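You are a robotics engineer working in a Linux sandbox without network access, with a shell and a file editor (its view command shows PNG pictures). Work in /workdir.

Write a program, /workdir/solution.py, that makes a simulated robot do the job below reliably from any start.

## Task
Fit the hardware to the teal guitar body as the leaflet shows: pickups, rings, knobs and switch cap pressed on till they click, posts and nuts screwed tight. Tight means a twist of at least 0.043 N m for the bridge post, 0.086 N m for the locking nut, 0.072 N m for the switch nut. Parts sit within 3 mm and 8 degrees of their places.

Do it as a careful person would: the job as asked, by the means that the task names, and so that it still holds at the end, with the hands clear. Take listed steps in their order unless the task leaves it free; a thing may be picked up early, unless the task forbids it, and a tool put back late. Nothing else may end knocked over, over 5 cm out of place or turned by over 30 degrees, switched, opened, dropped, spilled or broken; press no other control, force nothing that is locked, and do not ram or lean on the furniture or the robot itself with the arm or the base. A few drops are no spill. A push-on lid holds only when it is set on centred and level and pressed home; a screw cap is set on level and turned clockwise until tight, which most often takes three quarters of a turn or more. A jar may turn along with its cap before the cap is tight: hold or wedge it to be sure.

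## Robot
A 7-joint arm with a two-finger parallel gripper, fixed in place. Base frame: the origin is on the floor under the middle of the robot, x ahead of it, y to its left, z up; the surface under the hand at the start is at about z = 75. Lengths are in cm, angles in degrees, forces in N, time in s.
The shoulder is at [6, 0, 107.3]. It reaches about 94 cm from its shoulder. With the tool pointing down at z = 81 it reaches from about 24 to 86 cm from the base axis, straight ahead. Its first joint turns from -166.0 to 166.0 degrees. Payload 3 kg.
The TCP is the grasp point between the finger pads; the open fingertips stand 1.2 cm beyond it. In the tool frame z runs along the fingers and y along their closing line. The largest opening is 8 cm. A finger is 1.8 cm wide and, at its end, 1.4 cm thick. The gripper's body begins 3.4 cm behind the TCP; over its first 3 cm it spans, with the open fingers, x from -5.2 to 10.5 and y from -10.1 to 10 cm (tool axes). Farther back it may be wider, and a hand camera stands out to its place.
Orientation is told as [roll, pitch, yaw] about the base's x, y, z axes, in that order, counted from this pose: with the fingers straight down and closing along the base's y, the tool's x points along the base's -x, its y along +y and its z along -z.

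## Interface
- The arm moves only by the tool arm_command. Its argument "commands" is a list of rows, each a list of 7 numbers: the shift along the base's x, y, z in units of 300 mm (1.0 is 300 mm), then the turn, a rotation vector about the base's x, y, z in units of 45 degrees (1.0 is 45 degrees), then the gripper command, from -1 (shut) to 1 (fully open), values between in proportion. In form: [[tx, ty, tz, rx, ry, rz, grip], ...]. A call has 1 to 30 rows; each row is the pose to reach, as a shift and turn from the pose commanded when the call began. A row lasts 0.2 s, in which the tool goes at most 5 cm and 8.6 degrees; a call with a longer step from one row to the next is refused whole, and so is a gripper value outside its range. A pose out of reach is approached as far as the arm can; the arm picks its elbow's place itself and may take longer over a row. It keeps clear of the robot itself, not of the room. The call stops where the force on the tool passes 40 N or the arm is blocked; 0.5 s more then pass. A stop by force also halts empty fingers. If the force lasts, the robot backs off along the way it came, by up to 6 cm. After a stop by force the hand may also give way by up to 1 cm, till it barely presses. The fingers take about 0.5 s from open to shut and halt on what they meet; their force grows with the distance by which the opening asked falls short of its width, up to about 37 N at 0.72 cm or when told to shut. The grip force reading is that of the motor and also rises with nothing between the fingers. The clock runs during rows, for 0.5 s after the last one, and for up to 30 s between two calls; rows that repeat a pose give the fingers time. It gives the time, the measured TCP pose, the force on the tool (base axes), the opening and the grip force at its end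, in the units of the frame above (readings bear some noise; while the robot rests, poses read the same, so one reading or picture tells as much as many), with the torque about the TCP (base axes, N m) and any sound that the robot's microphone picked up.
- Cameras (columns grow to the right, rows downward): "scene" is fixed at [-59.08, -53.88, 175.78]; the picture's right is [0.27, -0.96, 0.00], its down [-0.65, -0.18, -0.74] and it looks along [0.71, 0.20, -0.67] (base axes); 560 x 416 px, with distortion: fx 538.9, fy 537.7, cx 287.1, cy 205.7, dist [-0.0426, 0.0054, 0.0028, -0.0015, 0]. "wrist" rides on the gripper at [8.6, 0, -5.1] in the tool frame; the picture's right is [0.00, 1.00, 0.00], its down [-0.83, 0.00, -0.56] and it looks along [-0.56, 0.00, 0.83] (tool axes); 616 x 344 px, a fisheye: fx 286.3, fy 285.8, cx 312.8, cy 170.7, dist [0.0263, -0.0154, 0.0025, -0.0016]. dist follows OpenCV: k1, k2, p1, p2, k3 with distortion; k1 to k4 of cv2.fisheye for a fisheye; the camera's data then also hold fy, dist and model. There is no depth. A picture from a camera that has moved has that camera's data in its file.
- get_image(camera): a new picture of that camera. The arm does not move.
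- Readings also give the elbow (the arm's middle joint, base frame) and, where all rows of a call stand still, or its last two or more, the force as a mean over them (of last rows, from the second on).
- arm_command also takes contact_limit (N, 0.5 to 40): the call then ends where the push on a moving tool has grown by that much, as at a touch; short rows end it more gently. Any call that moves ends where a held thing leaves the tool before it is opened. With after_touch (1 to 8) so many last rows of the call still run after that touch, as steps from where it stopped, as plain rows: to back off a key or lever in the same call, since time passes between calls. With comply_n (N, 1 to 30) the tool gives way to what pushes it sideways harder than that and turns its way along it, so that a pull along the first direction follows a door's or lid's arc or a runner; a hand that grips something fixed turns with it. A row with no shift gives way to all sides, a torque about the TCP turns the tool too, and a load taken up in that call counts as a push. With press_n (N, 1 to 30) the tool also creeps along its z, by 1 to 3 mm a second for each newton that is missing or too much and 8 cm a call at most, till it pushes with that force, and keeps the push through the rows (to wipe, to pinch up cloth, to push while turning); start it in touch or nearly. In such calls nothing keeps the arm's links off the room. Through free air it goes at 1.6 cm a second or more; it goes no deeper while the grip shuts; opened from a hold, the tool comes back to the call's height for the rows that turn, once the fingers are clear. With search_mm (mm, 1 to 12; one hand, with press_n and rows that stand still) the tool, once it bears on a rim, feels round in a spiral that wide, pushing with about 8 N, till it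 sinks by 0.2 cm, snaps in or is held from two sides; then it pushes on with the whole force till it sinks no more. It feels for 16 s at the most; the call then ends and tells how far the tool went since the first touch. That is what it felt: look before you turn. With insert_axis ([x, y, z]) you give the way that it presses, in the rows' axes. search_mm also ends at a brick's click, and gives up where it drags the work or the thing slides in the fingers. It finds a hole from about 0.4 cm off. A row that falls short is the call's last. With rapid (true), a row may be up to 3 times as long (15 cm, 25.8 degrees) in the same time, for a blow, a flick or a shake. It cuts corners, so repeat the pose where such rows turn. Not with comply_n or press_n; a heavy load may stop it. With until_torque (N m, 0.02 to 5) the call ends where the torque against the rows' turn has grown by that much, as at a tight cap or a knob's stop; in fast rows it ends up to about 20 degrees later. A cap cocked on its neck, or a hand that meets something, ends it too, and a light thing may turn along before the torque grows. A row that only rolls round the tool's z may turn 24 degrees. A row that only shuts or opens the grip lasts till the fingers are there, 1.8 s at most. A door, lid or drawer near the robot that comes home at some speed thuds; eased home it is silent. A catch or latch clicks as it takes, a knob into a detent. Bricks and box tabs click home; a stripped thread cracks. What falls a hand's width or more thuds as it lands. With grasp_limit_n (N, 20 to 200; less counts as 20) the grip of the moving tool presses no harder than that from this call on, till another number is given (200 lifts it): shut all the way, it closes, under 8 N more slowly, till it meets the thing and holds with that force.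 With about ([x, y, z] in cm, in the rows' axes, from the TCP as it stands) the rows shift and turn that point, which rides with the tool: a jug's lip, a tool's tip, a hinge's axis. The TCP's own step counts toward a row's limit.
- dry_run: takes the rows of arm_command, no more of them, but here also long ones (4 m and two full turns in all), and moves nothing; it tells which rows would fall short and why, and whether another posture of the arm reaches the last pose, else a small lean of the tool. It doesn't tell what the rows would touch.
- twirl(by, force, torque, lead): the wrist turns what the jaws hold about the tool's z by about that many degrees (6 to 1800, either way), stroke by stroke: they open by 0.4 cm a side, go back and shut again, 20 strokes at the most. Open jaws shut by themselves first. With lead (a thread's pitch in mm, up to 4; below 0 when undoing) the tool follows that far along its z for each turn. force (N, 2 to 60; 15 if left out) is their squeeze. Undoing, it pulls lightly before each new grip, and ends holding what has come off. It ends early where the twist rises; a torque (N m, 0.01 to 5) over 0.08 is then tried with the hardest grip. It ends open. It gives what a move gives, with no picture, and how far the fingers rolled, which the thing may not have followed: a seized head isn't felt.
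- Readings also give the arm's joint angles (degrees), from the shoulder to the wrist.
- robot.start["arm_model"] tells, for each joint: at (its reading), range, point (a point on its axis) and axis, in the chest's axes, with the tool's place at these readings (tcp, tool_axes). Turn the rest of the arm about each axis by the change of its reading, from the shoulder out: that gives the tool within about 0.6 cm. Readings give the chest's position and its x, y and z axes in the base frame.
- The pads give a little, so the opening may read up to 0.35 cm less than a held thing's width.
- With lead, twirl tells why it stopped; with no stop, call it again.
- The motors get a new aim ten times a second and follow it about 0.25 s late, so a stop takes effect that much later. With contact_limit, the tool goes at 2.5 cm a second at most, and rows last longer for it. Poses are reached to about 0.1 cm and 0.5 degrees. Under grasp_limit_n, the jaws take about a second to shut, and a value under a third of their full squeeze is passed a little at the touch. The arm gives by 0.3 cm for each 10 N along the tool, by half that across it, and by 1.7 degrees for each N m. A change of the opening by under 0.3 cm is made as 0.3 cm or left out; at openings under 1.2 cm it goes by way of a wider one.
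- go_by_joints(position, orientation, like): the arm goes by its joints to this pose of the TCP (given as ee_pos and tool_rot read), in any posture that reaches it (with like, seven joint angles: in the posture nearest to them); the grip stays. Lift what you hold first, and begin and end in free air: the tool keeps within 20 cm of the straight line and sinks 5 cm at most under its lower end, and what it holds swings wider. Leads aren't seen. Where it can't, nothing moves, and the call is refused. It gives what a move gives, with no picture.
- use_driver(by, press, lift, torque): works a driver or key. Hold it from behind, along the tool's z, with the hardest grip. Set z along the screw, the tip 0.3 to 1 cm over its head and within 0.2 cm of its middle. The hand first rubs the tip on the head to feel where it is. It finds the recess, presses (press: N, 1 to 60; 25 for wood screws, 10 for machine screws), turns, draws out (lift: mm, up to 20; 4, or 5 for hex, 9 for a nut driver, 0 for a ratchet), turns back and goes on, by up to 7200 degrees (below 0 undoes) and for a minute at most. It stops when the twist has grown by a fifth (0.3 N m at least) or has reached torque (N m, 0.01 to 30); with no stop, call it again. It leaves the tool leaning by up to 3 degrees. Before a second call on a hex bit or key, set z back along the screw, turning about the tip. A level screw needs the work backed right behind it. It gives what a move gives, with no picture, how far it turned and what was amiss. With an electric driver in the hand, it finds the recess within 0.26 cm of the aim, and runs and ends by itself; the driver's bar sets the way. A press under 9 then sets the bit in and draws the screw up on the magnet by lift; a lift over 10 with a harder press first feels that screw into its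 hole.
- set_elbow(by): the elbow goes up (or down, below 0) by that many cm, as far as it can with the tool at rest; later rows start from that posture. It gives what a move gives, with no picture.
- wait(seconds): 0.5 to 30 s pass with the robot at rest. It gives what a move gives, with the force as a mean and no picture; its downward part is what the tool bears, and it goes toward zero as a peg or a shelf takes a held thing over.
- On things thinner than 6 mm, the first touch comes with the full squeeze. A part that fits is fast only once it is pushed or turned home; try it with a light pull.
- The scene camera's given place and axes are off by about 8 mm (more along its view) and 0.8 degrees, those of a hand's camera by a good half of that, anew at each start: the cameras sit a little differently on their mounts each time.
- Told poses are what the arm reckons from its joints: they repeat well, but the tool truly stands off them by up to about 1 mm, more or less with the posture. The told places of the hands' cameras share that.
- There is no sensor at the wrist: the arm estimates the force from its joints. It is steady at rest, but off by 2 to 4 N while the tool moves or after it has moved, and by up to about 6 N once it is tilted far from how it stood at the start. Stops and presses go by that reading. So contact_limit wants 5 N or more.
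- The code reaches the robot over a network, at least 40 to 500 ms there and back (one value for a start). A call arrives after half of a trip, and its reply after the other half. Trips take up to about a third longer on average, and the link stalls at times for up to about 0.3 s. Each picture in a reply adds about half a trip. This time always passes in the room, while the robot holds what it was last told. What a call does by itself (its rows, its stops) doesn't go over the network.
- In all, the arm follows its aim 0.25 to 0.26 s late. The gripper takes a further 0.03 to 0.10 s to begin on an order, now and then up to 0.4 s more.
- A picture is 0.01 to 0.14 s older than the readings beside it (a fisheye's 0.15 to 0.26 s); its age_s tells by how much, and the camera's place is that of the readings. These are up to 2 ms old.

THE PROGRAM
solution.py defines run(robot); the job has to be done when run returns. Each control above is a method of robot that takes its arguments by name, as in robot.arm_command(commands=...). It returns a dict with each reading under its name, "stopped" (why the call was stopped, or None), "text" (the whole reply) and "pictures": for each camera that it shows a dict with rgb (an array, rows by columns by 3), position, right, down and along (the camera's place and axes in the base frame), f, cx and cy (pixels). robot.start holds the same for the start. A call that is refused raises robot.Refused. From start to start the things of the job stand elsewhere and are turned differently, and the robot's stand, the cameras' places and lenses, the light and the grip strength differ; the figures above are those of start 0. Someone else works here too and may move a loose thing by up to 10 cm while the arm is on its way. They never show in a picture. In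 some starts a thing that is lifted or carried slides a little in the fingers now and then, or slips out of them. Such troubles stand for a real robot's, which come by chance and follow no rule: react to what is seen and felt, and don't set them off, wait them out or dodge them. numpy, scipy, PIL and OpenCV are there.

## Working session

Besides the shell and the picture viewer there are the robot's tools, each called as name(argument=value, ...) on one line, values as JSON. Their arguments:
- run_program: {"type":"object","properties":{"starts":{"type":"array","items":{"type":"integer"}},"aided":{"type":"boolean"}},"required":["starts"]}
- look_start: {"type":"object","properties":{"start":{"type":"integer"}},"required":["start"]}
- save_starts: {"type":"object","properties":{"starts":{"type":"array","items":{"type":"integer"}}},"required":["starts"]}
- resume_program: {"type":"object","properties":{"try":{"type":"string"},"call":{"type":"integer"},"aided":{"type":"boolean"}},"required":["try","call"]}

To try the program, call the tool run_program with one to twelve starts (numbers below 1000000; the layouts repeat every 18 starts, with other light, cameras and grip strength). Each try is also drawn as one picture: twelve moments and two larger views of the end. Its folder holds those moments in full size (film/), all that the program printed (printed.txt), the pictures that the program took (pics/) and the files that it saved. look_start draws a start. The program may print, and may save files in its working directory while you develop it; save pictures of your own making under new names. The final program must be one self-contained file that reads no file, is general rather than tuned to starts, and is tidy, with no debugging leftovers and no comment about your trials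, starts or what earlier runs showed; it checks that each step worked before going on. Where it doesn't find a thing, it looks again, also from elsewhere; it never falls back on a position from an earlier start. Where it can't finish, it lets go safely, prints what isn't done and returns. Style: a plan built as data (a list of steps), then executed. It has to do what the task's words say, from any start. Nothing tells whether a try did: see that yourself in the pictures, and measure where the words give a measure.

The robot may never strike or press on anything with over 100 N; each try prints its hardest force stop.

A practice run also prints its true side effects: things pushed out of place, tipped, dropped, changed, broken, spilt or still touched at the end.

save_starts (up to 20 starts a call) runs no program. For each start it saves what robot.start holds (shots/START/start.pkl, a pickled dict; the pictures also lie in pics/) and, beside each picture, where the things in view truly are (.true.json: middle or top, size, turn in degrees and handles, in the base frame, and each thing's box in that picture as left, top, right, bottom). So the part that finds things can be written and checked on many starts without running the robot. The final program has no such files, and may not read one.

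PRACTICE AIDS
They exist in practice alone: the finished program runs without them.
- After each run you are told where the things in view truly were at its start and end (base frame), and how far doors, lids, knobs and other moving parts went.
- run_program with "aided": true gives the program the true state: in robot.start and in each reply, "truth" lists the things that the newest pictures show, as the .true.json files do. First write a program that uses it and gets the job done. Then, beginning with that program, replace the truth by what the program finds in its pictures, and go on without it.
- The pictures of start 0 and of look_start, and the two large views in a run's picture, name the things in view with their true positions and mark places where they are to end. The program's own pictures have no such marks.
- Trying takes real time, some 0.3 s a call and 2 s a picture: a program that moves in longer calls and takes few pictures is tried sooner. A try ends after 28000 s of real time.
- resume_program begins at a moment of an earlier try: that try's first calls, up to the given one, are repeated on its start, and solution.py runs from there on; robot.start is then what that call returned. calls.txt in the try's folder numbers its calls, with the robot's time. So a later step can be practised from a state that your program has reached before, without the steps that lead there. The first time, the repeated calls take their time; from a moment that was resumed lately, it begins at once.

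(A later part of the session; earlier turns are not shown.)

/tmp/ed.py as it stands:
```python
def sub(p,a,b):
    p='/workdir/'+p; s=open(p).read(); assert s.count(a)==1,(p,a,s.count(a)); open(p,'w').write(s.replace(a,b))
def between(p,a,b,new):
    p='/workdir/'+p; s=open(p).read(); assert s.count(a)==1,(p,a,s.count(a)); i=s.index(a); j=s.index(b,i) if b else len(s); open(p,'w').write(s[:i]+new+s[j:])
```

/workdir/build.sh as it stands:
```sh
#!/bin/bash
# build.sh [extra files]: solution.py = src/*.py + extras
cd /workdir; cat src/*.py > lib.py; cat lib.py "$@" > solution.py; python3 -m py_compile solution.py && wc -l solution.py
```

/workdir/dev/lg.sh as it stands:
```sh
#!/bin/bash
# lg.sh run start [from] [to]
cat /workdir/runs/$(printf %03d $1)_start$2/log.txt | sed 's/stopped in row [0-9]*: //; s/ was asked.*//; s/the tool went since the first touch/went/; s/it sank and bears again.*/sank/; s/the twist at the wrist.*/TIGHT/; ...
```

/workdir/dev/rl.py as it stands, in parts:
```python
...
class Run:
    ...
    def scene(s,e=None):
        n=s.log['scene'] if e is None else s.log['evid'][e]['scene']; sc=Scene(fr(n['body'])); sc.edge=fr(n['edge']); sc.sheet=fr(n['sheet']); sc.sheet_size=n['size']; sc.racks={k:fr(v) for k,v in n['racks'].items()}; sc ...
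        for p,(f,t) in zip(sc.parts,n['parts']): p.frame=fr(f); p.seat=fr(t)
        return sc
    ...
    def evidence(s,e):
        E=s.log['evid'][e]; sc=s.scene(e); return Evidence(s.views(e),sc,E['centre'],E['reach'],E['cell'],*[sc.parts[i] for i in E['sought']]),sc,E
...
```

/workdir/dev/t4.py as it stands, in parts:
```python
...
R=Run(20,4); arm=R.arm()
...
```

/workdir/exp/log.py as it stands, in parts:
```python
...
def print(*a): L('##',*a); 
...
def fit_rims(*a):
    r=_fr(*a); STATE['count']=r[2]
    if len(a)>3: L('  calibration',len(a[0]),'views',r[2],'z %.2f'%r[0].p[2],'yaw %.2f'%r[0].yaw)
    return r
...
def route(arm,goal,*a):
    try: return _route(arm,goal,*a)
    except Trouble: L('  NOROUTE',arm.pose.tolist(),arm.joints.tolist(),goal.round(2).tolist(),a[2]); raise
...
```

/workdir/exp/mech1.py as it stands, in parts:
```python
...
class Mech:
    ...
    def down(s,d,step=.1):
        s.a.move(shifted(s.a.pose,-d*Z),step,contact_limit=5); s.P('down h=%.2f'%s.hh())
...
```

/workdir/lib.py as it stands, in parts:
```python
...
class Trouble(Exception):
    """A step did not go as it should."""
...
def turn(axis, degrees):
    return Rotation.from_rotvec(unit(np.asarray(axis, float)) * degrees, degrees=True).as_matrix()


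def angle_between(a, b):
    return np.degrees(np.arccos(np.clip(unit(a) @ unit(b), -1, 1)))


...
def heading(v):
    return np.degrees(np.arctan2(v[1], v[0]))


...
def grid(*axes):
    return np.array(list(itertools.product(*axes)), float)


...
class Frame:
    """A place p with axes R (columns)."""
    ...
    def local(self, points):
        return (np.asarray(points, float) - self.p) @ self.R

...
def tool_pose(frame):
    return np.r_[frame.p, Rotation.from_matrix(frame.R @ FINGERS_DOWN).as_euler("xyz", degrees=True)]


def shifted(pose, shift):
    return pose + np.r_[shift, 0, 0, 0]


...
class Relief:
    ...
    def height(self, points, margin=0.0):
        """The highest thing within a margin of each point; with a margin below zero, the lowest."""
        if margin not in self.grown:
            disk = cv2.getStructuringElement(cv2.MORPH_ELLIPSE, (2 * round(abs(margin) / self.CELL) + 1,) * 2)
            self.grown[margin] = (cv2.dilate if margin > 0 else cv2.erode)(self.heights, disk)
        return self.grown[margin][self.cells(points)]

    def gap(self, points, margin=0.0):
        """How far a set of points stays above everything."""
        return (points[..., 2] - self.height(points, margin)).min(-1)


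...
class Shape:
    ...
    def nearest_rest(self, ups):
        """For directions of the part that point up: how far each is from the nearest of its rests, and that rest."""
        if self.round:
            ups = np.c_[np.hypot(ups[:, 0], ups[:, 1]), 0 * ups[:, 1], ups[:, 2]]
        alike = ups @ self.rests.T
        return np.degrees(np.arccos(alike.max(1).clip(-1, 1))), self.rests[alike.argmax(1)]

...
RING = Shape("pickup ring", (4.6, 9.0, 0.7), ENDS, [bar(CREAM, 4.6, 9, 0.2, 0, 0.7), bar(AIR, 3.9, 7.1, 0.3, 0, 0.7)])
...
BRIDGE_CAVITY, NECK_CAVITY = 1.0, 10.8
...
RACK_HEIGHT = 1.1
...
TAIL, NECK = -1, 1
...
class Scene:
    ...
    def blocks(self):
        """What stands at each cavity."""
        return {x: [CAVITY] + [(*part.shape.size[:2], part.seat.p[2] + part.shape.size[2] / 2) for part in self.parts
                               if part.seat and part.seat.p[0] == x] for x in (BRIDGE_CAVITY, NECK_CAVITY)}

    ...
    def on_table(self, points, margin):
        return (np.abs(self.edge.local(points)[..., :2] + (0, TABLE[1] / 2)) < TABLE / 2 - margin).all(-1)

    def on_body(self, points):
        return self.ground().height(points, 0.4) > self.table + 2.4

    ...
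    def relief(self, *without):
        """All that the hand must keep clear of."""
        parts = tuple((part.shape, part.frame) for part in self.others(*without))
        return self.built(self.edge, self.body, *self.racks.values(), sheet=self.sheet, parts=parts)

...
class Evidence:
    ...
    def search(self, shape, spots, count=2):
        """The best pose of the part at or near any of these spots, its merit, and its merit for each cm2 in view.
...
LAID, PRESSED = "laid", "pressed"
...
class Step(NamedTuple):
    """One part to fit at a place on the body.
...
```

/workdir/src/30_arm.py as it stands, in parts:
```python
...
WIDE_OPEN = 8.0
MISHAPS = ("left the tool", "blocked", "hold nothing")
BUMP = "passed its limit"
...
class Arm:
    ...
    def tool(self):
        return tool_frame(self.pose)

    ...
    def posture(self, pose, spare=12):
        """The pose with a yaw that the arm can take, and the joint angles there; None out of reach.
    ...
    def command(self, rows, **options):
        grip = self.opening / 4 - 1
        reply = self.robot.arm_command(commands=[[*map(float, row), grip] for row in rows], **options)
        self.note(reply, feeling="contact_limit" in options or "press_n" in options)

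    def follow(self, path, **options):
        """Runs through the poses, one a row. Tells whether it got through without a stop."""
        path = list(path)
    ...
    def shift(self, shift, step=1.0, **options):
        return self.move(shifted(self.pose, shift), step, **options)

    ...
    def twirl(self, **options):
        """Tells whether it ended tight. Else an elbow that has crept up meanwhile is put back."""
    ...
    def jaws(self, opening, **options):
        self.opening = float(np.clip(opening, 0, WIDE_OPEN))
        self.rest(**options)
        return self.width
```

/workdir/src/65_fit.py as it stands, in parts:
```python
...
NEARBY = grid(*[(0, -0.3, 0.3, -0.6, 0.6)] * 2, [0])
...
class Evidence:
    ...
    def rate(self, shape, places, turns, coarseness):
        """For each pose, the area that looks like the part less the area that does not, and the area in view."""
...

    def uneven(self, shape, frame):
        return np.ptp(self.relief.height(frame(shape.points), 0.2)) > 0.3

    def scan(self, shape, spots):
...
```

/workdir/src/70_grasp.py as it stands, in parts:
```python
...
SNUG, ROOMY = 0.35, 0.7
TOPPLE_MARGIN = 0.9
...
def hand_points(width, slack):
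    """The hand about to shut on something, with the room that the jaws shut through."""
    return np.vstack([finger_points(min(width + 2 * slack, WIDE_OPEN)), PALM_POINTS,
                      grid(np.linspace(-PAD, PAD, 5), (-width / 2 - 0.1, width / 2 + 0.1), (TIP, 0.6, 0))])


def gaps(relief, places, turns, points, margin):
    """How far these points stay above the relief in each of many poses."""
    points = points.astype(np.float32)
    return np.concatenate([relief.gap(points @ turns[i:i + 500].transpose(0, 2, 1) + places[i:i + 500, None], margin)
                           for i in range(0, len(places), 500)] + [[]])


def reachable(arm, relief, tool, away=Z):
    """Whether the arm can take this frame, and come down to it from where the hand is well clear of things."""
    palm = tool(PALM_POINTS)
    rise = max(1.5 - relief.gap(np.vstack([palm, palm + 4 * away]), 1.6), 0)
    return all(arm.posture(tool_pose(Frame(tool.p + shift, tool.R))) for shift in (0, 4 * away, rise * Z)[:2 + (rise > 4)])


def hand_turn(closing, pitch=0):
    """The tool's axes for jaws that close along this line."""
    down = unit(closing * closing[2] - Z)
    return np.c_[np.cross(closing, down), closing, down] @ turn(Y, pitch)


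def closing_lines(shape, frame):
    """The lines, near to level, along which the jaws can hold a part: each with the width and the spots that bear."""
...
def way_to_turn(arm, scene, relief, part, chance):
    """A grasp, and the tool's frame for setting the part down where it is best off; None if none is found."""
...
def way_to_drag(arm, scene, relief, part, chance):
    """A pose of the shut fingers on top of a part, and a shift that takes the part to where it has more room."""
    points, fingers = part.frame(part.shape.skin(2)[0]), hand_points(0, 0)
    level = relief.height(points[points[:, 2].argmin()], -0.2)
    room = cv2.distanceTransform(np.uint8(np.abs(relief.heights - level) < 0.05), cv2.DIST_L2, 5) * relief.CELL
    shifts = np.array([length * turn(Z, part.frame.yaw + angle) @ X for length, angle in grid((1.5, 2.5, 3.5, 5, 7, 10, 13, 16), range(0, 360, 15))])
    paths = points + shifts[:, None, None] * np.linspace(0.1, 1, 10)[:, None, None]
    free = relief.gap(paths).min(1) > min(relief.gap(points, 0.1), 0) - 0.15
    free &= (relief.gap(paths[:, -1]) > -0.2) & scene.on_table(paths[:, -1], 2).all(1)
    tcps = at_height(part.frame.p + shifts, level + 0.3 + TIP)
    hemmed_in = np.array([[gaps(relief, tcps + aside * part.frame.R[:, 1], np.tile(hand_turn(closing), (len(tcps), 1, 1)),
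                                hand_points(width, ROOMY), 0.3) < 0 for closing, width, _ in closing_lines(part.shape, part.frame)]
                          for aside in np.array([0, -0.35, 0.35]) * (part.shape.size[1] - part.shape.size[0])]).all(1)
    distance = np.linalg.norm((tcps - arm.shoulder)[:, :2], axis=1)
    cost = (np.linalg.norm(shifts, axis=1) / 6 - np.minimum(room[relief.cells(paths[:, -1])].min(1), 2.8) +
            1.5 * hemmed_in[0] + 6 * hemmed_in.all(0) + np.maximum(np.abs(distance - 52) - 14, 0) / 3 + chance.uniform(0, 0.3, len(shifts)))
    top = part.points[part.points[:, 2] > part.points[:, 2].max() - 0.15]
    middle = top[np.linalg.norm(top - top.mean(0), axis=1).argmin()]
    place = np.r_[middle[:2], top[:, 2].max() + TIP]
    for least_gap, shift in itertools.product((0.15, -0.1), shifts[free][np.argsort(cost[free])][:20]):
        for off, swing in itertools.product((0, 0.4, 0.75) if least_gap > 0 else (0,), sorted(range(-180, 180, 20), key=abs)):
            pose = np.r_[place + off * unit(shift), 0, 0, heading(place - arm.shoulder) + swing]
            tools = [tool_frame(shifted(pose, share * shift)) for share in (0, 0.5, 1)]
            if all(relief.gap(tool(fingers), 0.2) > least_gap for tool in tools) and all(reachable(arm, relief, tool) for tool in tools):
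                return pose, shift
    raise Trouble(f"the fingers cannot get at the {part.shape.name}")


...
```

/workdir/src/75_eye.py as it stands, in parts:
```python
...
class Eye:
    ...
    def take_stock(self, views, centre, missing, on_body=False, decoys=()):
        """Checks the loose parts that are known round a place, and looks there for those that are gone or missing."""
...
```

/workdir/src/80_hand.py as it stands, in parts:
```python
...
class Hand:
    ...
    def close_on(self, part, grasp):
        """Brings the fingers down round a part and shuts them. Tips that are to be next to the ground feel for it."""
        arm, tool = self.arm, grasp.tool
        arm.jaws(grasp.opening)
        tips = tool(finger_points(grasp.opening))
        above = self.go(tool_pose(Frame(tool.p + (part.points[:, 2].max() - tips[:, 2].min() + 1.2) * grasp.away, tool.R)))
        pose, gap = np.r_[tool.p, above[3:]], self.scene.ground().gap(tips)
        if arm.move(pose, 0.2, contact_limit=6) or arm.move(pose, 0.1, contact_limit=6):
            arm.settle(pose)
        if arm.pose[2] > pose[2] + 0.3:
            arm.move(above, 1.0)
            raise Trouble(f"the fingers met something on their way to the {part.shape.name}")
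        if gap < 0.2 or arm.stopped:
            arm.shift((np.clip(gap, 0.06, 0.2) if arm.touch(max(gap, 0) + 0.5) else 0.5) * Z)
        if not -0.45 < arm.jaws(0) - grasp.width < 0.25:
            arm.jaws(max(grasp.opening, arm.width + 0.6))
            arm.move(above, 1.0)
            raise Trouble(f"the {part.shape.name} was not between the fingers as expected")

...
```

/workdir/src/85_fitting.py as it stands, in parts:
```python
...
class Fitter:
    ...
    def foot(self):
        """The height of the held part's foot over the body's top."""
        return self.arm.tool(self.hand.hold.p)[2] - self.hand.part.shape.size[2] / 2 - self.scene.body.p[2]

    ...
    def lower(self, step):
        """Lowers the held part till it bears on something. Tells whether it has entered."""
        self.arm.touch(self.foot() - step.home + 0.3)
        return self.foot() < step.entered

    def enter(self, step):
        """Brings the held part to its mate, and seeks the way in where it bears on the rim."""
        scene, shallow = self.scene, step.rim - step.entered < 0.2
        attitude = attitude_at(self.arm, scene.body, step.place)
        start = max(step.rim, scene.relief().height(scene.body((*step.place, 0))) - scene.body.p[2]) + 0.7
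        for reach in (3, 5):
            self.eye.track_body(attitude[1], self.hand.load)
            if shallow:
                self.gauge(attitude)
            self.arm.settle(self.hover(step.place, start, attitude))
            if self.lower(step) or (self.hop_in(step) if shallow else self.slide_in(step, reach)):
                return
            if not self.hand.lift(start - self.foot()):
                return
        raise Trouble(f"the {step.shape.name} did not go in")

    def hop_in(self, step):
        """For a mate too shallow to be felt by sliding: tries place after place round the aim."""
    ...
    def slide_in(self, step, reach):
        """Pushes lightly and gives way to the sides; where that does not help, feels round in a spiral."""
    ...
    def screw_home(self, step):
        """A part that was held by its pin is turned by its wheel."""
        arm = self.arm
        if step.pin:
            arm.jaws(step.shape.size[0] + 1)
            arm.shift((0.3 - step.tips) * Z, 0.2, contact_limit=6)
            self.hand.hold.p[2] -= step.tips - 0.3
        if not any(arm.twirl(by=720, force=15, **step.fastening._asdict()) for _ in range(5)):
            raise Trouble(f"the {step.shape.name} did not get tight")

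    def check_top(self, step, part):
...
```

```bash
cd /workdir; for s in 38 54 56 58 60 68 80; do echo "== $s"; dev/lg.sh 28 $s | grep -v "touch True\|settle\|calibr\|width" | grep -B2 "trouble" | grep -v '^--' | cut -c1-125; done
```

```text
== 38
 310 #135 lead=0.5,torque=0.085 [-3.53 -3.41 1.76] F [-2. -1. 2.] w 0.01 130.0 the grip shut on nothing [ 61 23 -8 133 6 24 -
 313 #136 lead=0.5,torque=0.085 [-3.53 -3.41 1.76] F [-2. -1. 2.] w 0.01 0.0 the jaws are shut, and hold nothing [ 61 23 -8 1
 313 ## trouble: the jaws are shut, and hold nothing
 371 entered h 0.45 off [0.05 0.01]
 378 #170 lead=0.5,torque=0.085 [-3.78 -3.79 2.12] F [-0. -2. 1.] w 0.0 0.0 the jaws are shut, and hold nothing [ 81 26 -26 1
 378 ## trouble: the jaws are shut, and hold nothing
 1158 close e17 locking nut at [-25.7 8.7 -2.5] r42 tilt 0 TRUE tilt 0 err [ 0. -0.1 -0. ] q 0.82
 1158 grasp pitch 0 roll 0 w 1.6 open 3.0 part in tool [0. 0. 0.9]
 1178 ## trouble: the locking nut was not between the fingers as expected
 1377 #507 lead=0.9,torque=0.12 [-8.7 -4.05 3.16] F [-1. -2. 0.] w 2.52 720.0 [ 54 22 -7 132 4 28 0]
 1395 #508 lead=0.9,torque=0.12 [-8.74 -4.04 3.09] F [-2. -1. 1.] w 2.33 320.0 the force on the tool passed its limit at 40 N
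 1395 ## trouble: the force on the tool passed its limit at 40 N 
== 54
 1131 #335 press_n=6,comply_n=2,insert_axis=[0, 0, -1] [10.77 -0.04 1.99] F [1. 2. 4.] w 3.72 
 1148 #336 press_n=5,search_mm=5,insert_axis=[0, 0, -1] [10.73 0.12 1.98] F [1. 2. 1.] w 3.72 went: [-0.13, 0.12, 0.0] 
 1153 ## trouble: the chrome pickup did not go in
 1299 grasp pitch 0 roll 0 w 3.8 open 5.2 part in tool [0. 0. 1.45]
 1316 #417 contact_limit=7 [34.15 -3.45 0.83] F [-0. 2. -3.] w 0.0 the held thing left the tool; the commande 
 1316 ## trouble: the held thing left the tool; the commanded pose is now the measured one
== 56
 898 #286 lead=0.9,torque=0.12 [-8.9 -4.69 3.9 ] F [-0. -2. 1.] w 0.0 140.0 the grip shut on nothing [ 92 30 -43 128 35 36 66
 900 #287 lead=0.9,torque=0.12 [-8.9 -4.69 3.9 ] F [-0. -2. 1.] w 0.0 0.0 the jaws are shut, and hold nothing [ 92 30 -43 128
 900 ## trouble: the jaws are shut, and hold nothing
 1430 grasp pitch 0 roll 0 w 4.6 open 6.0 part in tool [0. 0. 1.1]
 1447 #495 [33.89 0.08 1.8 ] F [0. 1. 1.] w 0.0 the held thing left the tool; the commanded pose is now the 
 1447 ## trouble: the held thing left the tool; the commanded pose is now the measured one
== 58
 811 close e9 locking nut at [-28.8 -18.1 -3.6] r68 tilt 180 TRUE tilt 180 err [-0.1 0. 0. ] q 1.09
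 811 grasp pitch -28 roll 0 w 1.6 open 2.3 part in tool [-0.05 0. 1.18]
 832 ## trouble: the locking nut was not between the fingers as expected
== 60
 494 close e5 locking nut at [-25.5 -13.7 -2.6] r69 tilt 0 TRUE tilt 0 err [ 0. 0. -0.] q 0.77
 494 grasp pitch 0 roll 0 w 1.6 open 3.0 part in tool [0. 0. 0.9]
 510 ## trouble: the locking nut was not between the fingers as expected
 1120 grasp pitch 0 roll 0 w 3.8 open 5.2 part in tool [0. 0. 1.45]
 1141 #346 contact_limit=7 [23.06 9.59 -0.16] F [ 2. -1. -0.] w 0.0 the held thing left the tool; the commande 
 1141 ## trouble: the held thing left the tool; the commanded pose is now the measured one
 1309 set down at [34. -2.9 -1.5] r68 pitch -4 tilt 2
 1312 #443 [40.04 -2.58 3.31] F [ 2. -2. -0.] w 0.0 the held thing left the tool; the commanded pose is now the 
 1312 ## trouble: the held thing left the tool; the commanded pose is now the measured one
== 68
 122 track [0.03 0.01] -0.06 yaw -90 n 85 held true-est [ -4.87 -30.94 10.95] tilt 37
 129 touch False tips 0.64 foot -0.61
 129 ## trouble: the part does not sit in the jaws as it should
== 80
 1065 #307 by=-1.4000000000000057 [-8.39 4.24 3.17] F [-1. 2. -1.] w 2.5 [ 65 13 -74 163 46 18 -52]
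 1101 #308 lead=0.9,torque=0.12 [-8.3 4.38 3.01] F [-2. 3. 0.] w 1.51 585.0 the force on the tool passed its limit at 40 N 
 1101 ## trouble: the force on the tool passed its limit at 40 N 
```

```bash
cd /workdir; dev/lg.sh 28 38 255 560 | cut -c1-140; echo; dev/lg.sh 28 56 850 1000 | cut -c1-140
```

```text
 256 settle [-0.08 -0.03 -0.06] [0.02 0.03 0.05] 1
 261 touch True tips 2.09 foot 0.56
 287 touch True tips 1.61 foot 0.08
 287 hops 11 True
 287 entered h 0.08 off [-0.21 0.38]
 310 #135 lead=0.5,torque=0.085 [-3.53 -3.41 1.76] F [-2. -1. 2.] w 0.01 130.0 the grip shut on nothing [ 61 23 -8 133 6 24 -46]
 313 #136 lead=0.5,torque=0.085 [-3.53 -3.41 1.76] F [-2. -1. 2.] w 0.01 0.0 the jaws are shut, and hold nothing [ 61 23 -8 133 6 24 -46]
 313 ## trouble: the jaws are shut, and hold nothing
 318 FIT bridge post (-3.8, -3.7) call 139 cpu 89
 320 track [ 0.09 -0.08] 0.08 yaw -90 n 88 
 333 close e3 bridge post at [-4.6 -1.6 0.9] r50 tilt 0 TRUE tilt 37 err [0.1 0.1 0. ] q 0.78
 333 grasp pitch 0 roll 0 w 0.4 open 3.2 part in tool [0. 0. 1.45]
 343 settle [-0. -0.03 -0. ] [-0. -0.03 -0. ] 0
 345 width 0.26
 349 track [ 0.04 -0.02] -0.13 yaw -90 n 87 held true-est [ 0.2 -0.05 0.21] tilt 28
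 357 touch True tips 1.44 foot 0.09
 357 gauge dz 0.09
 366 settle [ 0.01 0.04 -0.04] [ 0.04 -0.02 -0.05] 3
 371 touch True tips 1.89 foot 0.45
 371 entered h 0.45 off [0.05 0.01]
 378 #170 lead=0.5,torque=0.085 [-3.78 -3.79 2.12] F [-0. -2. 1.] w 0.0 0.0 the jaws are shut, and hold nothing [ 81 26 -26 131 24 28 -9]
 378 ## trouble: the jaws are shut, and hold nothing
 383 FIT bridge post (-3.8, -3.7) call 173 cpu 90
 385 track [-0.05 0.02] 0.06 yaw -90 n 88 
 412 close e5 bridge post at [-6.1 -1.2 0.8] r49 tilt 125 TRUE tilt 126 err [ 0. -0.1 0.1] q 0.91
 412 grasp pitch 52 roll -0 w 1.8 open 3.2 part in tool [-0.48 0. 0.78]
 426 settle [ 0.02 -0.05 -0.02] [0. 0.01 0.03] 1
 430 touch True tips 0.23 
 433 width 1.67
 435 set down at [-30.2 1.8 -1.6] r50 pitch -28 tilt 45
 450 touch True tips -2.78 foot -2.92
 482 close e7 bridge post at [-30.5 2.4 -2.1] r50 tilt 37 TRUE tilt 37 err [ 0. -0.1 0.1] q 0.89
 482 grasp pitch 32 roll -0 w 1.8 open 3.2 part in tool [-0.54 0. 0.5 ]
 497 settle [ 0.02 0.05 -0.06] [ 0.03 -0.02 -0.08] 3
 501 touch True tips -2.75 
 503 width 1.64
 506 set down at [-29.8 3.5 -1.6] r48 pitch -4 tilt 1
 519 touch True tips -2.69 foot -3.01
 537 close e8 bridge post at [-30.1 3.1 -2. ] r49 tilt 0 TRUE tilt 0 err [ 0. -0.1 0.1] q 0.87
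 537 grasp pitch 0 roll 0 w 0.4 open 3.2 part in tool [0. 0. 1.45]
 551 settle [-0.04 -0. -0.03] [ 0.02 -0. 0.01] 3
 553 width 0.3
 559 track [0.02 0. ] -0.01 yaw -90 n 87 held true-est [-0.05 -0. -0.07] tilt 0

 854 #285 lead=0.9,torque=0.12 [-8.66 -3.96 3.6 ] F [-3. -0. -1.] w 2.45 720.0 [ 48 21 0 131 1 29 4]
 898 #286 lead=0.9,torque=0.12 [-8.9 -4.69 3.9 ] F [-0. -2. 1.] w 0.0 140.0 the grip shut on nothing [ 92 30 -43 128 35 36 66]
 900 #287 lead=0.9,torque=0.12 [-8.9 -4.69 3.9 ] F [-0. -2. 1.] w 0.0 0.0 the jaws are shut, and hold nothing [ 92 30 -43 128 35 36 66]
 900 ## trouble: the jaws are shut, and hold nothing
 905 FIT locking nut (-8.6, -4.1) call 291 cpu 99
 908 track [0.12 0.15] -0.69 yaw -89 n 67 
 928 close e13 locking nut at [-8.7 -4.3 1.8] r52 tilt 0 TRUE tilt 0 err [ 0.1 0. -0.2] q 0.79
 928 grasp pitch 0 roll 0 w 1.6 open 3.0 part in tool [0. 0. 0.9]
 937 settle [-0.01 0.01 0.02] [-0.01 0.01 0.02] 0
 938 width 1.5
 939 #311 contact_limit=7 [-8.74 -4.26 2.95] F [ 0. -1. 2.] w 1.5 TOUCH
 940 #312 contact_limit=7 [-8.74 -4.26 2.96] F [ 0. -0. 2.] w 1.5 TOUCH
 950 #313 lead=0.9,torque=0.12 [-8.75 -4.26 2.97] F [-0. 0. 0.] w 2.52 12.0 TIGHT
 959 touch True tips 2.68 
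 960 ## fitted: locking nut
 960 FIT locking nut (-8.6, 4.1) call 319 cpu 101
 971 close e14 locking nut at [-35.4 15.3 -3.7] r40 tilt 0 TRUE tilt 0 err [ 0. 0. -0.1] q 0.85
 971 grasp pitch 0 roll 0 w 1.6 open 3.0 part in tool [0. 0. 0.9]
 981 settle [-0.03 0.04 -0.04] [-0.03 0.04 -0.04] 0
 982 width 1.5
 988 track [-0.02 -0.03] 0.19 yaw -90 n 87 held true-est [0.03 0.13 0.02] tilt 0
 996 touch True tips 0.33 foot -0.02
 996 gauge dz -0.02
```

```bash
cd /workdir; dev/lg.sh 28 54 1060 1240 | cut -c1-140; echo; dev/lg.sh 28 68 90 200 | cut -c1-140; echo; dev/lg.sh 28 58 800 900 | cut -c1-140
```

```text
 1074 close e10 chrome pickup at [34.2 -2.9 -1.9] r58 tilt 0 TRUE tilt 0 err [-0. 0.2 0.1] q 0.80
 1074 grasp pitch 0 roll 0 w 3.8 open 5.2 part in tool [0. 0. 1.45]
 1084 settle [-0.01 0.01 0.01] [-0.01 0.01 0.01] 0
 1086 width 3.76
 1092 track [-0.02 0.02] -0.05 yaw -90 n 86 held true-est [-0.09 0. 0.31] tilt 1
 1098 settle [ 0.07 -0.06 0.02] [ 0.07 -0.06 -0. ] 3
 1102 touch True tips 1.41 foot 0.05
 1104 #320 press_n=6,comply_n=2,insert_axis=[0, 0, -1] [10.82 -0.05 1.98] F [-0. 2. 0.] w 3.72 
 1106 touch True tips 0.80 foot -0.56
 1108 #323 press_n=6,comply_n=2,insert_axis=[0, 0, -1] [10.75 -0.04 1.99] F [-1. 2. 4.] w 3.72 
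 1113 #324 press_n=5,search_mm=3,insert_axis=[0, 0, -1] [10.74 0.03 1.99] F [1. 2. 1.] w 3.72 went: [-0.06, 0.05, 0.01] sank
 1116 touch True tips 0.79 foot -0.56
 1120 track [-0.02 0.05] 0.17 yaw -90 n 86 held true-est [-0.04 0. 0.31] tilt 0
 1123 settle [-0.04 0.02 -0.01] [-0.04 0.02 -0.01] 0
 1130 touch True tips 0.79 foot -0.58
 1131 #335 press_n=6,comply_n=2,insert_axis=[0, 0, -1] [10.77 -0.04 1.99] F [1. 2. 4.] w 3.72 
 1148 #336 press_n=5,search_mm=5,insert_axis=[0, 0, -1] [10.73 0.12 1.98] F [1. 2. 1.] w 3.72 went: [-0.13, 0.12, 0.0] 
 1150 touch True tips 0.80 foot -0.57
 1153 ## trouble: the chrome pickup did not go in
 1157 set down at [-35.1 0.6 -0.5] r45 pitch 0 tilt 1
 1167 touch True tips -1.13 foot -2.51
 1173 FIT chrome pickup (10.8, 0) call 350 cpu 96
 1185 close e11 chrome pickup at [-35.1 0.7 -1.9] r45 tilt 0 TRUE tilt 0 err [-0.1 0. 0.1] q 0.79
 1185 grasp pitch 0 roll 0 w 3.8 open 5.2 part in tool [0. 0. 1.45]
 1199 settle [ 0.02 -0.05 -0.05] [ 0.03 0.01 -0. ] 2
 1200 width 3.76
 1207 track [-0.09 0.17] 0.49 yaw -90 n 88 held true-est [-0.07 -0.02 0.23] tilt 1
 1210 settle [-0.02 -0.03 0.02] [-0.02 -0.03 0.02] 0
 1218 touch True tips 0.67 foot -0.69
 1218 entered h -0.67 off [-0. 0.01]
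 1220 #374 contact_limit=22 [10.78 0.01 1.76] F [-2. 0. -1.] w 3.74 heard: snap TOUCH
 1223 ## fitted: chrome pickup
 1223 FIT black pickup (1.0, 0) call 376 cpu 98

 104 close e2 bridge post at [-39.4 -3.1 -2.1] r51 tilt 0 TRUE tilt 0 err [ 0.1 -0.2 0.1] q 0.79
 104 grasp pitch 0 roll 0 w 0.4 open 3.2 part in tool [0. 0. 1.45]
 114 settle [0. 0.01 0.01] [0. 0.01 0.01] 0
 115 width 0.0
 122 track [0.03 0.01] -0.06 yaw -90 n 85 held true-est [ -4.87 -30.94 10.95] tilt 37
 129 touch False tips 0.64 foot -0.61
 129 ## trouble: the part does not sit in the jaws as it should
 134 FIT bridge post (-3.8, -3.7) call 67 cpu 82
 135 track [-0.06 -0.05] 0.06 yaw -90 n 84 
 158 close e4 bridge post at [10.7 5.9 0.9] r35 tilt 37 TRUE tilt 37 err [-14.2 35.6 4.3] q 0.38
 175 stock e5 [6. 7. 0.] 6 views; sought [('bridge post', True)] missing []
 181 track [-0.03 -0.01] -0.03 yaw -90 n 88 

 811 close e9 locking nut at [-28.8 -18.1 -3.6] r68 tilt 180 TRUE tilt 180 err [-0.1 0. 0. ] q 1.09
 811 grasp pitch -28 roll 0 w 1.6 open 2.3 part in tool [-0.05 0. 1.18]
 824 settle [ 0.01 -0. -0.02] [ 0.01 -0. -0.02] 0
 827 touch True tips -3.96 
 832 ## trouble: the locking nut was not between the fingers as expected
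 835 FIT locking nut (-8.6, 4.1) call 251 cpu 96
 852 close e10 locking nut at [-27.4 -12. -2.5] r62 tilt 0 TRUE tilt 180 err [-10.8 -3.9 1.2] q -0.00
 872 stock e11 [-29. -18. -4.] 6 views; sought [('locking nut', True)] missing []
```

```bash
cd /workdir; cat > dev/st1.py <<'E'
import glob,re,collections,numpy as np
ent=collections.defaultdict(list); rim=collections.defaultdict(list); tw=collections.defaultdict(list)
for f in sorted(glob.glob('runs/02[278]_start*/log.txt')):
    cur=None; tracked=False; touches=[]; calls=[]
    for l in open(f):
        m=re.search(r'FIT (.*?) \(',l)
        if m: cur=m[1]; tracked=False; touches=[]
        if 'track' in l and 'held' in l: tracked=True
        if 'gauge' in l: touches=touches[:-1]
        m=re.search(r'touch True tips (\S+) foot (\S+)',l)
        if m and tracked: touches.append(float(m[2]))
        m=re.search(r'entered h (\S+)',l)
        if m: ent[cur].append(float(m[1])); rim[cur]+=touches[:-1]; tracked=False; calls=[]
        m=re.search(r'lead=\S+ \[(.*?)\].*rolled: ([\d.]+)(.*)',l)
        if m:
            p=[float(x) for x in m[1].split()]; calls.append(p[2])
            kind='tight' if 'twist' in m[3] else 'force' if 'passed' in m[3] else 'nothing' if 'nothing' in m[3] else None
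            if kind: tw[cur,kind].append((calls[-2] if len(calls)>1 else 0,calls[-1]))
np.set_printoptions(precision=2,suppress=True,linewidth=200)
for k in ent:
    print(k,len(ent[k]),'entered',np.sort(ent[k])[[0,1,2,len(ent[k])//2,-3,-2,-1]],'rim',len(rim[k]),np.sort(rim[k])[:6],np.median(rim[k]) if rim[k] else '')
for k,v in sorted(tw.items()):
    v=np.array(v); print(k,len(v),v.T if len(v)<9 else np.percentile(v,[0,10,50,90,100],axis=0).T)
E
python3 dev/st1.py; dev/lg.sh 28 38 200 262
```

```text
bridge post 73 entered [0.08 0.35 0.37 0.4  0.44 0.45 0.45] rim 5 [0.53 0.53 0.56 0.56 0.56] 0.56
tailpiece 35 entered [0.31 0.31 0.32 0.36 0.49 0.58 0.58] rim 12 [0.98 1.23 1.95 1.96 1.98 2.01] 2.0149999999999997
locking nut 72 entered [2.03 2.05 2.05 2.09 2.13 2.14 2.15] rim 6 [2.14 2.16 2.18 2.19 2.19 2.22] 2.185
bridge 34 entered [0.97 0.98 0.99 1.02 1.07 1.2  1.3 ] rim 7 [1.68 1.86 1.87 1.87 1.88 1.89] 1.87
chrome pickup 34 entered [-0.94 -0.94 -0.94 -0.91 -0.84 -0.74 -0.67] rim 12 [-0.4  -0.26 -0.26 -0.25 -0.25 -0.24] -0.235
black pickup 34 entered [-0.98 -0.96 -0.95 -0.91 -0.83 -0.66 -0.64] rim 13 [-0.44 -0.29 -0.27 -0.26 -0.26 -0.25] -0.24
pickup ring 67 entered [0.03 0.04 0.05 0.08 0.29 0.35 0.44] rim 33 [0.85 0.88 0.89 0.93 0.93 0.93] 0.97
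switch plate 34 entered [-0.06 -0.05 -0.04  0.14  0.19  0.2   0.21] rim 10 [0.6  0.65 0.67 0.69 0.71 0.71] 0.71
switch nut 33 entered [0.7  0.72 0.72 0.77 0.79 0.79 0.79] rim 13 [0.79 0.8  0.81 0.81 0.81 0.81] 0.82
switch cap 33 entered [1.5  1.52 1.52 1.57 1.63 1.71 1.74] rim 5 [2.1  2.12 2.2  2.23 2.27] 2.2
knob 95 entered [0.09 0.14 0.19 0.27 0.51 0.52 0.64] rim 72 [0.98 1.   1.02 1.02 1.03 1.04] 1.13
('bridge post', 'nothing') 3 [[0.   1.76 0.  ]
 [1.76 1.76 2.12]]
('bridge post', 'tight') 71 [[1.42 1.49 1.65 1.84 1.94]
 [1.33 1.44 1.65 1.73 1.95]]
('locking nut', 'force') 4 [[2.96 3.34 3.16 3.18]
 [2.93 3.56 3.09 3.01]]
('locking nut', 'nothing') 6 [[3.75 3.4  0.   3.46 3.6  3.9 ]
 [3.4  3.4  3.46 3.45 3.9  3.9 ]]
('locking nut', 'tight') 69 [[2.69 2.87 3.03 3.3  3.9 ]
 [2.69 2.87 3.03 3.27 3.59]]
('switch nut', 'tight') 33 [[1.48 1.51 1.74 1.87 1.91]
 [1.37 1.48 1.62 1.81 1.87]]
 238 hops 36 False
 242 track [0.05 0.08] 0.28 yaw -90 n 86 held true-est [ 0.2 -0.09 0.33] tilt 1
 250 touch True tips 1.53 foot 0.32
 250 gauge dz 0.32
 256 settle [-0.08 -0.03 -0.06] [0.02 0.03 0.05] 1
 261 touch True tips 2.09 foot 0.56
```

```bash
cd /workdir; grep -h REFUSED runs/02[278]_*/log.txt | cut -c8-130 | sort | uniq -c | sort -rn | head -5; cd /tmp; cat > e2.py <<'E'
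from ed import *
sub('src/80_hand.py','''        if not -0.45 < arm.jaws(0) - grasp.width < 0.25:''','''        if not max(grasp.width - 0.45, grasp.width / 3) < arm.jaws(0) < grasp.width + 0.25:''')
sub('src/85_fitting.py','''            if self.lower(step) or (self.hop_in(step) if shallow else self.slide_in(step, reach)):
                return
''','''            if self.lower(step) or (self.hop_in(step) if shallow else self.slide_in(step, reach)):
                if shallow and self.foot() < step.entered - 0.25:
                    raise Trouble(f"the {step.shape.name} went down beside its thread")
                return
''')
sub('src/85_fitting.py','''        """A part that was held by its pin is turned by its wheel."""
        arm = self.arm
''','''        """The jaws are kept level with the part as it goes down. One that was held by its pin is turned by its wheel."""
        arm, thread = self.arm, step.fastening
''')
sub('src/85_fitting.py','''        if not any(arm.twirl(by=720, force=15, **step.fastening._asdict()) for _ in range(5)):
            raise Trouble(f"the {step.shape.name} did not get tight")
''','''        start = self.foot()
        for turns in range(1, 11):
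            if arm.twirl(by=360, force=15, lead=thread.lead, torque=thread.torque):
                return
            behind = self.foot() - max(start - turns * thread.lead / 10, step.home)
            if abs(behind) > 0.1:
                arm.shift(-behind * Z, 0.1, contact_limit=6)
        raise Trouble(f"the {step.shape.name} did not get tight")
''')
sub('src/30_arm.py','''MISHAPS = ("left the tool", "blocked", "hold nothing")''','''MISHAPS = ("left the tool", "blocked", "hold nothing", "shut on nothing")''')
sub('src/30_arm.py','''        reply = self.robot.arm_command(commands=[[*map(float, row), grip] for row in rows], **options)
''','''        try:
            reply = self.robot.arm_command(commands=[[*map(float, row), grip] for row in rows], **options)
        except self.robot.Refused as refusal:
            raise Trouble(f"a move was refused: {refusal}") from refusal
''')
E
python3 e2.py; cd /workdir; grep -h "shut on nothing" runs/02[0-8]_*/log.txt | cut -c1-140 | head; ./build.sh exp/log.py
```

```text
     91 REFUSED go_by_joints it found no way there; nothing moved
   706     #205 by=720,force=15,lead=0.9,torque=0.12 [-8.43 -4.    3.4 ] F [-2.  0. -1.] w 0.0 fingers rolled: 500.0 the grip shut on nothin
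   843     #274 by=720,force=15,lead=0.9,torque=0.12 [-8.52 -4.44  3.46] F [ 1. -2. -0.] w 0.0 fingers rolled: 150.0 the grip shut on nothin
   310     #135 by=720,force=15,lead=0.5,torque=0.085 [-3.53 -3.41  1.76] F [-2. -1.  2.] w 0.01 fingers rolled: 130.0 the grip shut on noth
   898     #286 by=720,force=15,lead=0.9,torque=0.12 [-8.9  -4.69  3.9 ] F [-0. -2.  1.] w 0.0 fingers rolled: 140.0 the grip shut on nothin
2175 solution.py
```

```bash
cd /workdir; cat build.sh; awk 'length>126 {print FILENAME":"FNR": "length}' src/*.py | wc -l; awk 'length>126 {print FILENAME":"FNR": "$0}' src/*.py; python3 - <<'E'
import ast,re,collections
s=open('/workdir/lib.py').read(); t=ast.parse(s)
names=collections.Counter(re.findall(r'[A-Za-z_]\w*',s))
for n in ast.walk(t):
    if isinstance(n,(ast.FunctionDef,ast.ClassDef)) and names[n.name]<2 and not n.name.startswith('__'): print('unused',n.name)
    if isinstance(n,ast.Name) and isinstance(n.ctx,ast.Store) and names[n.id]<2: print('unused var',n.id)
    if isinstance(n,ast.FunctionDef):
        used={m.id for m in ast.walk(n) if isinstance(m,ast.Name) and isinstance(m.ctx,ast.Load)}
        for a in n.args.args:
            if a.arg not in used and a.arg!='self': print('unused arg',n.name,a.arg)
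        for m in ast.walk(n):
            if isinstance(m,ast.Name) and isinstance(m.ctx,ast.Store) and m.id not in used and m.id!='_': print('unused local',n.name,m.id)
E
```

```text
#!/bin/bash
# build.sh [extra files]: solution.py = src/*.py + extras
cd /workdir; cat src/*.py > lib.py; cat lib.py "$@" > solution.py; python3 -m py_compile solution.py && wc -l solution.py
18
src/30_arm.py:54:         self.clicked |= any(text.startswith("heard:") and ("click" in text or "snap" in text) for text in reply["text"].splitlines())
src/30_arm.py:83:         joints = [heading(away), 25, 0, 130, 0, 30, heading(away) - pose[5]] + min(swing, 18) * np.array([6, 0, -5, 0, 4, 0, -3])
src/65_fit.py:216:         seeds = [self.seeds(shape, spots, up, count) for up in [*shape.rests, *(np.array(leaning * int(step_near)).reshape(-1, 3, 3) @ Z)]]
src/65_fit.py:222:             frame, area = Frame(places[0], turns[0]), self.rate(shape, places[:1], turns[:1], 1)[1][0] + np.prod(shape.size[:2])
src/65_fit.py:223:             doubt = 0 if not tilting else 0.04 if shape.nearest_rest(frame.R[2:])[0][0] > 7 and self.uneven(shape, frame) else 0.25
src/70_grasp.py:118:             cost += down_cost + 1.5 * ~room + 2.5 * (gaps(relief, places, turns, snug, 0.3) < 0.1) + (width > 6) + chance.uniform(0, 0.5)
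src/70_grasp.py:136:             if relief.gap(tool(hand_points(shape.size[0], slack)), margin) > min(tips, 0.1) - 0.1 and reachable(arm, relief, tool):
src/70_grasp.py:151:             np.linalg.norm(spots - near, axis=1) / 15 + np.abs(scene.body.local(spots)[:, 1]).clip(12) / 5 + chance.uniform(0, 0.5, len(spots)))
src/70_grasp.py:263:     shifts = np.array([length * turn(Z, part.frame.yaw + angle) @ X for length, angle in grid((1.5, 2.5, 3.5, 5, 7, 10, 13, 16), range(0, 360, 15))])
src/70_grasp.py:269:                                 hand_points(width, ROOMY), 0.3) < 0 for closing, width, _ in closing_lines(part.shape, part.frame)]
src/70_grasp.py:273:             1.5 * hemmed_in[0] + 6 * hemmed_in.all(0) + np.maximum(np.abs(distance - 52) - 14, 0) / 3 + chance.uniform(0, 0.3, len(shifts)))
src/70_grasp.py:281:             if all(relief.gap(tool(fingers), 0.2) > least_gap for tool in tools) and all(reachable(arm, relief, tool) for tool in tools):
src/75_eye.py:88:         telling = [view for view in wide + surveys[NECK] + surveys[TAIL] if fit_rims([view], scene.body, scene.blocks())[2] > 50]
src/75_eye.py:96:             self.take_stock(views, scene.racks[side].p, [part for part in scene.parts if part.side == side and not part.frame])
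src/75_eye.py:118:         spots = spots[scene.on_table(spots, 0) & (evidence.relief.height(spots) < scene.table + 7) & (on_body | ~scene.on_body(spots))]
src/75_eye.py:126:             finds = [(part, frame, merit)] + [(other, *evidence.search(shape, frame.p + NEARBY, 1)[:2]) for shape, other in rivals.items()]
src/80_hand.py:101:         part.frame = Frame(part.frame.p + (TOPPLE_MARGIN + 1) * outward - RACK_HEIGHT * Z, turn(np.cross(Z, outward), 90) @ part.frame.R)
src/90_plan.py:12:     *(Step(RING, (x, 0), PRESSED, rim=1.2, entered=0.5, home=0.05, tips=0.25, straddle=4.2) for x in (NECK_CAVITY, BRIDGE_CAVITY)),
unused run
```

```bash
cd /tmp; cat > e3.py <<'E'
from ed import *
sub('src/30_arm.py','''        self.clicked |= any(text.startswith("heard:") and ("click" in text or "snap" in text) for text in reply["text"].splitlines())
''','''        sounds = [text for text in reply["text"].splitlines() if text.startswith("heard:")]
        self.clicked |= any("click" in sound or "snap" in sound for sound in sounds)
''')
sub('src/30_arm.py','''        joints = [heading(away), 25, 0, 130, 0, 30, heading(away) - pose[5]] + min(swing, 18) * np.array([6, 0, -5, 0, 4, 0, -3])
''','''        joints = np.array([heading(away), 25, 0, 130, 0, 30, heading(away) - pose[5]])
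        joints += min(swing, 18) * np.array([6, 0, -5, 0, 4, 0, -3])
''')
sub('src/65_fit.py','''        seeds = [self.seeds(shape, spots, up, count) for up in [*shape.rests, *(np.array(leaning * int(step_near)).reshape(-1, 3, 3) @ Z)]]
''','''        ups = [*shape.rests, *(lean @ Z for lean in leaning if step_near)]
        seeds = [self.seeds(shape, spots, up, count) for up in ups]
''')
sub('src/65_fit.py','''            frame, area = Frame(places[0], turns[0]), self.rate(shape, places[:1], turns[:1], 1)[1][0] + np.prod(shape.size[:2])
            doubt = 0 if not tilting else 0.04 if shape.nearest_rest(frame.R[2:])[0][0] > 7 and self.uneven(shape, frame) else 0.25
''','''            frame = Frame(places[0], turns[0])
            area = self.rate(shape, places[:1], turns[:1], 1)[1][0] + np.prod(shape.size[:2])
            doubt = 0 if not tilting else 0.04 if self.propped(shape, frame) else 0.25
''')
sub('src/65_fit.py','''    def uneven(self, shape, frame):
        return np.ptp(self.relief.height(frame(shape.points), 0.2)) > 0.3
''','''    def propped(self, shape, frame):
        """Whether the part leans, and has something to lean on."""
        return shape.nearest_rest(frame.R[2:])[0][0] > 7 and np.ptp(self.relief.height(frame(shape.points), 0.2)) > 0.3
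''')
sub('src/70_grasp.py','''            cost += down_cost + 1.5 * ~room + 2.5 * (gaps(relief, places, turns, snug, 0.3) < 0.1) + (width > 6) + chance.uniform(0, 0.5)
''','''            cramped = gaps(relief, places, turns, snug, 0.3) < 0.1
            cost += down_cost + 1.5 * ~room + 2.5 * cramped + (width > 6) + chance.uniform(0, 0.5)
''')
sub('src/70_grasp.py','''            if relief.gap(tool(hand_points(shape.size[0], slack)), margin) > min(tips, 0.1) - 0.1 and reachable(arm, relief, tool):
''','''            gap = relief.gap(tool(hand_points(shape.size[0], slack)), margin)
            if gap > min(tips, 0.1) - 0.1 and reachable(arm, relief, tool):
''')
sub('src/70_grasp.py','''            np.linalg.norm(spots - near, axis=1) / 15 + np.abs(scene.body.local(spots)[:, 1]).clip(12) / 5 + chance.uniform(0, 0.5, len(spots)))
''','''            np.linalg.norm(spots - near, axis=1) / 15 + np.abs(scene.body.local(spots)[:, 1]).clip(12) / 5 +
            chance.uniform(0, 0.5, len(spots)))
''')
sub('src/70_grasp.py','''    shifts = np.array([length * turn(Z, part.frame.yaw + angle) @ X for length, angle in grid((1.5, 2.5, 3.5, 5, 7, 10, 13, 16), range(0, 360, 15))])
''','''    shifts = np.array([length * turn(Z, part.frame.yaw + angle) @ X
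                       for length, angle in grid((1.5, 2.5, 3.5, 5, 7, 10, 13, 16), range(0, 360, 15))])
''')
sub('src/70_grasp.py','''    hemmed_in = np.array([[gaps(relief, tcps + aside * part.frame.R[:, 1], np.tile(hand_turn(closing), (len(tcps), 1, 1)),
                                hand_points(width, ROOMY), 0.3) < 0 for closing, width, _ in closing_lines(part.shape, part.frame)]
''','''    hemmed_in = np.array([[gaps(relief, tcps + aside * part.frame.R[:, 1], np.tile(hand_turn(closing), (len(tcps), 1, 1)),
                                hand_points(width, ROOMY), 0.3) < 0
                           for closing, width, _ in closing_lines(part.shape, part.frame)]
''')
sub('src/70_grasp.py','''            1.5 * hemmed_in[0] + 6 * hemmed_in.all(0) + np.maximum(np.abs(distance - 52) - 14, 0) / 3 + chance.uniform(0, 0.3, len(shifts)))
''','''            1.5 * hemmed_in[0] + 6 * hemmed_in.all(0) + np.maximum(np.abs(distance - 52) - 14, 0) / 3 +
            chance.uniform(0, 0.3, len(shifts)))
''')
sub('src/70_grasp.py','''            if all(relief.gap(tool(fingers), 0.2) > least_gap for tool in tools) and all(reachable(arm, relief, tool) for tool in tools):
''','''            clear = all(relief.gap(tool(fingers), 0.2) > least_gap for tool in tools)
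            if clear and all(reachable(arm, relief, tool) for tool in tools):
''')
sub('src/70_grasp.py','''    rise = max(1.5 - relief.gap(np.vstack([palm, palm + 4 * away]), 1.6), 0)
    return all(arm.posture(tool_pose(Frame(tool.p + shift, tool.R))) for shift in (0, 4 * away, rise * Z)[:2 + (rise > 4)])
''','''    rise = 1.5 - relief.gap(np.vstack([palm, palm + 4 * away]), 1.6)
    shifts = [0 * Z, 4 * away] + [rise * Z] * int(rise > 4)
    return all(arm.posture(tool_pose(Frame(tool.p + shift, tool.R))) for shift in shifts)
''')
sub('src/75_eye.py','''        telling = [view for view in wide + surveys[NECK] + surveys[TAIL] if fit_rims([view], scene.body, scene.blocks())[2] > 50]
''','''        telling = [view for view in wide + surveys[NECK] + surveys[TAIL]
                   if fit_rims([view], scene.body, scene.blocks())[2] > 50]
''')
sub('src/75_eye.py','''            self.take_stock(views, scene.racks[side].p, [part for part in scene.parts if part.side == side and not part.frame])
''','''            missing = [part for part in scene.parts if part.side == side and not part.frame]
            self.take_stock(views, scene.racks[side].p, missing)
''')
sub('src/75_eye.py','''        spots = spots[scene.on_table(spots, 0) & (evidence.relief.height(spots) < scene.table + 7) & (on_body | ~scene.on_body(spots))]
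''','''        spots = spots[scene.on_table(spots, 0) & (evidence.relief.height(spots) < scene.table + 7) &
                      (on_body | ~scene.on_body(spots))]
''')
sub('src/75_eye.py','''            finds = [(part, frame, merit)] + [(other, *evidence.search(shape, frame.p + NEARBY, 1)[:2]) for shape, other in rivals.items()]
            owner, frame, _ = max(finds, key=lambda find: find[2])
''','''            finds = [(other, *evidence.search(shape, frame.p + NEARBY, 1)[:2]) for shape, other in rivals.items()]
            owner, frame, _ = max([(part, frame, merit)] + finds, key=lambda find: find[2])
''')
sub('src/80_hand.py','''        part.frame = Frame(part.frame.p + (TOPPLE_MARGIN + 1) * outward - RACK_HEIGHT * Z, turn(np.cross(Z, outward), 90) @ part.frame.R)
''','''        part.frame = Frame(part.frame.p + (TOPPLE_MARGIN + 1) * outward - RACK_HEIGHT * Z,
                           turn(np.cross(Z, outward), 90) @ part.frame.R)
''')
sub('src/90_plan.py','''    *(Step(RING, (x, 0), PRESSED, rim=1.2, entered=0.5, home=0.05, tips=0.25, straddle=4.2) for x in (NECK_CAVITY, BRIDGE_CAVITY)),
''','''    *(Step(RING, (x, 0), PRESSED, rim=1.2, entered=0.5, home=0.05, tips=0.25, straddle=4.2)
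      for x in (NECK_CAVITY, BRIDGE_CAVITY)),
''')
E
python3 e3.py; cd /workdir; ./build.sh exp/log.py; cd dev; (OMP_NUM_THREADS=1 timeout 500 python3 plan1.py "[2,4]" 2>&1 | tail -12 | cut -c1-160) ; cat > t15.py <<'E'
from rl import *
r=Run(27,38); ev,sc,E=r.evidence(37); p=sc.parts[E['sought'][0]]
f,m,q=ev.search(p.shape,E['centre']+NEARBY); print(f.p,angle_between(f.up,Z),q); p.frame=f
arm=r.arm(); arm.pose=np.array([65.19, 31.83, 84.38, 0.0, -10.1, 212.8]); arm.joints=np.array([26.7, 42.9, 2.2, 87.4, -2.7, 59.8, -182.8]); arm.width=3.9
g,t=way_to_turn(arm,sc,sc.relief(p),p,np.random.default_rng(0)); print(tool_pose(g.tool),tool_pose(t))
print(route(arm,shifted(tool_pose(g.tool),3*Z),sc.relief(),None,0)[0])
print(way_to_drag(arm,sc,sc.relief(p),p,np.random.default_rng(0)))
E
OMP_NUM_THREADS=1 python3 t15.py
```

```text
2193 solution.py
2 24s [0, 0, 0] post 125(0>0 w1.8) 124(-23>51 w1.8) 36(-7>27 w1.8); ring 13(7>0 w4.6); ring 166(0>3 w4.6); scap 89(-3>0 w1.6) 89(51>-27 w1.1); knob 36(11>-23 w2
4 23s [0, 0, 0] tailpiece 12(-3>7 w1.8); locking nut 179(51>-27 w1.6) 89(-27>51 w1.6); bridge 12(0>0 w1.3); scap 89(3>0 w1.6) 89(51>-27 w1.1); knob 42(-3>35 w2.
[67.55 29.11 76.36] 38.7928121841328 0.6421083547953941
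[68.08 29.65 77.04 -0.   16.   45.66] [ 60.34  20.03  77.85   0.   -24.   110.07]
[ 65.19  31.83  84.38   0.   -10.1  212.8 ]
(array([67.2 , 28.87, 78.73,  0.  ,  0.  , 25.28]), array([2.98, 1.83, 0.  ]))
```

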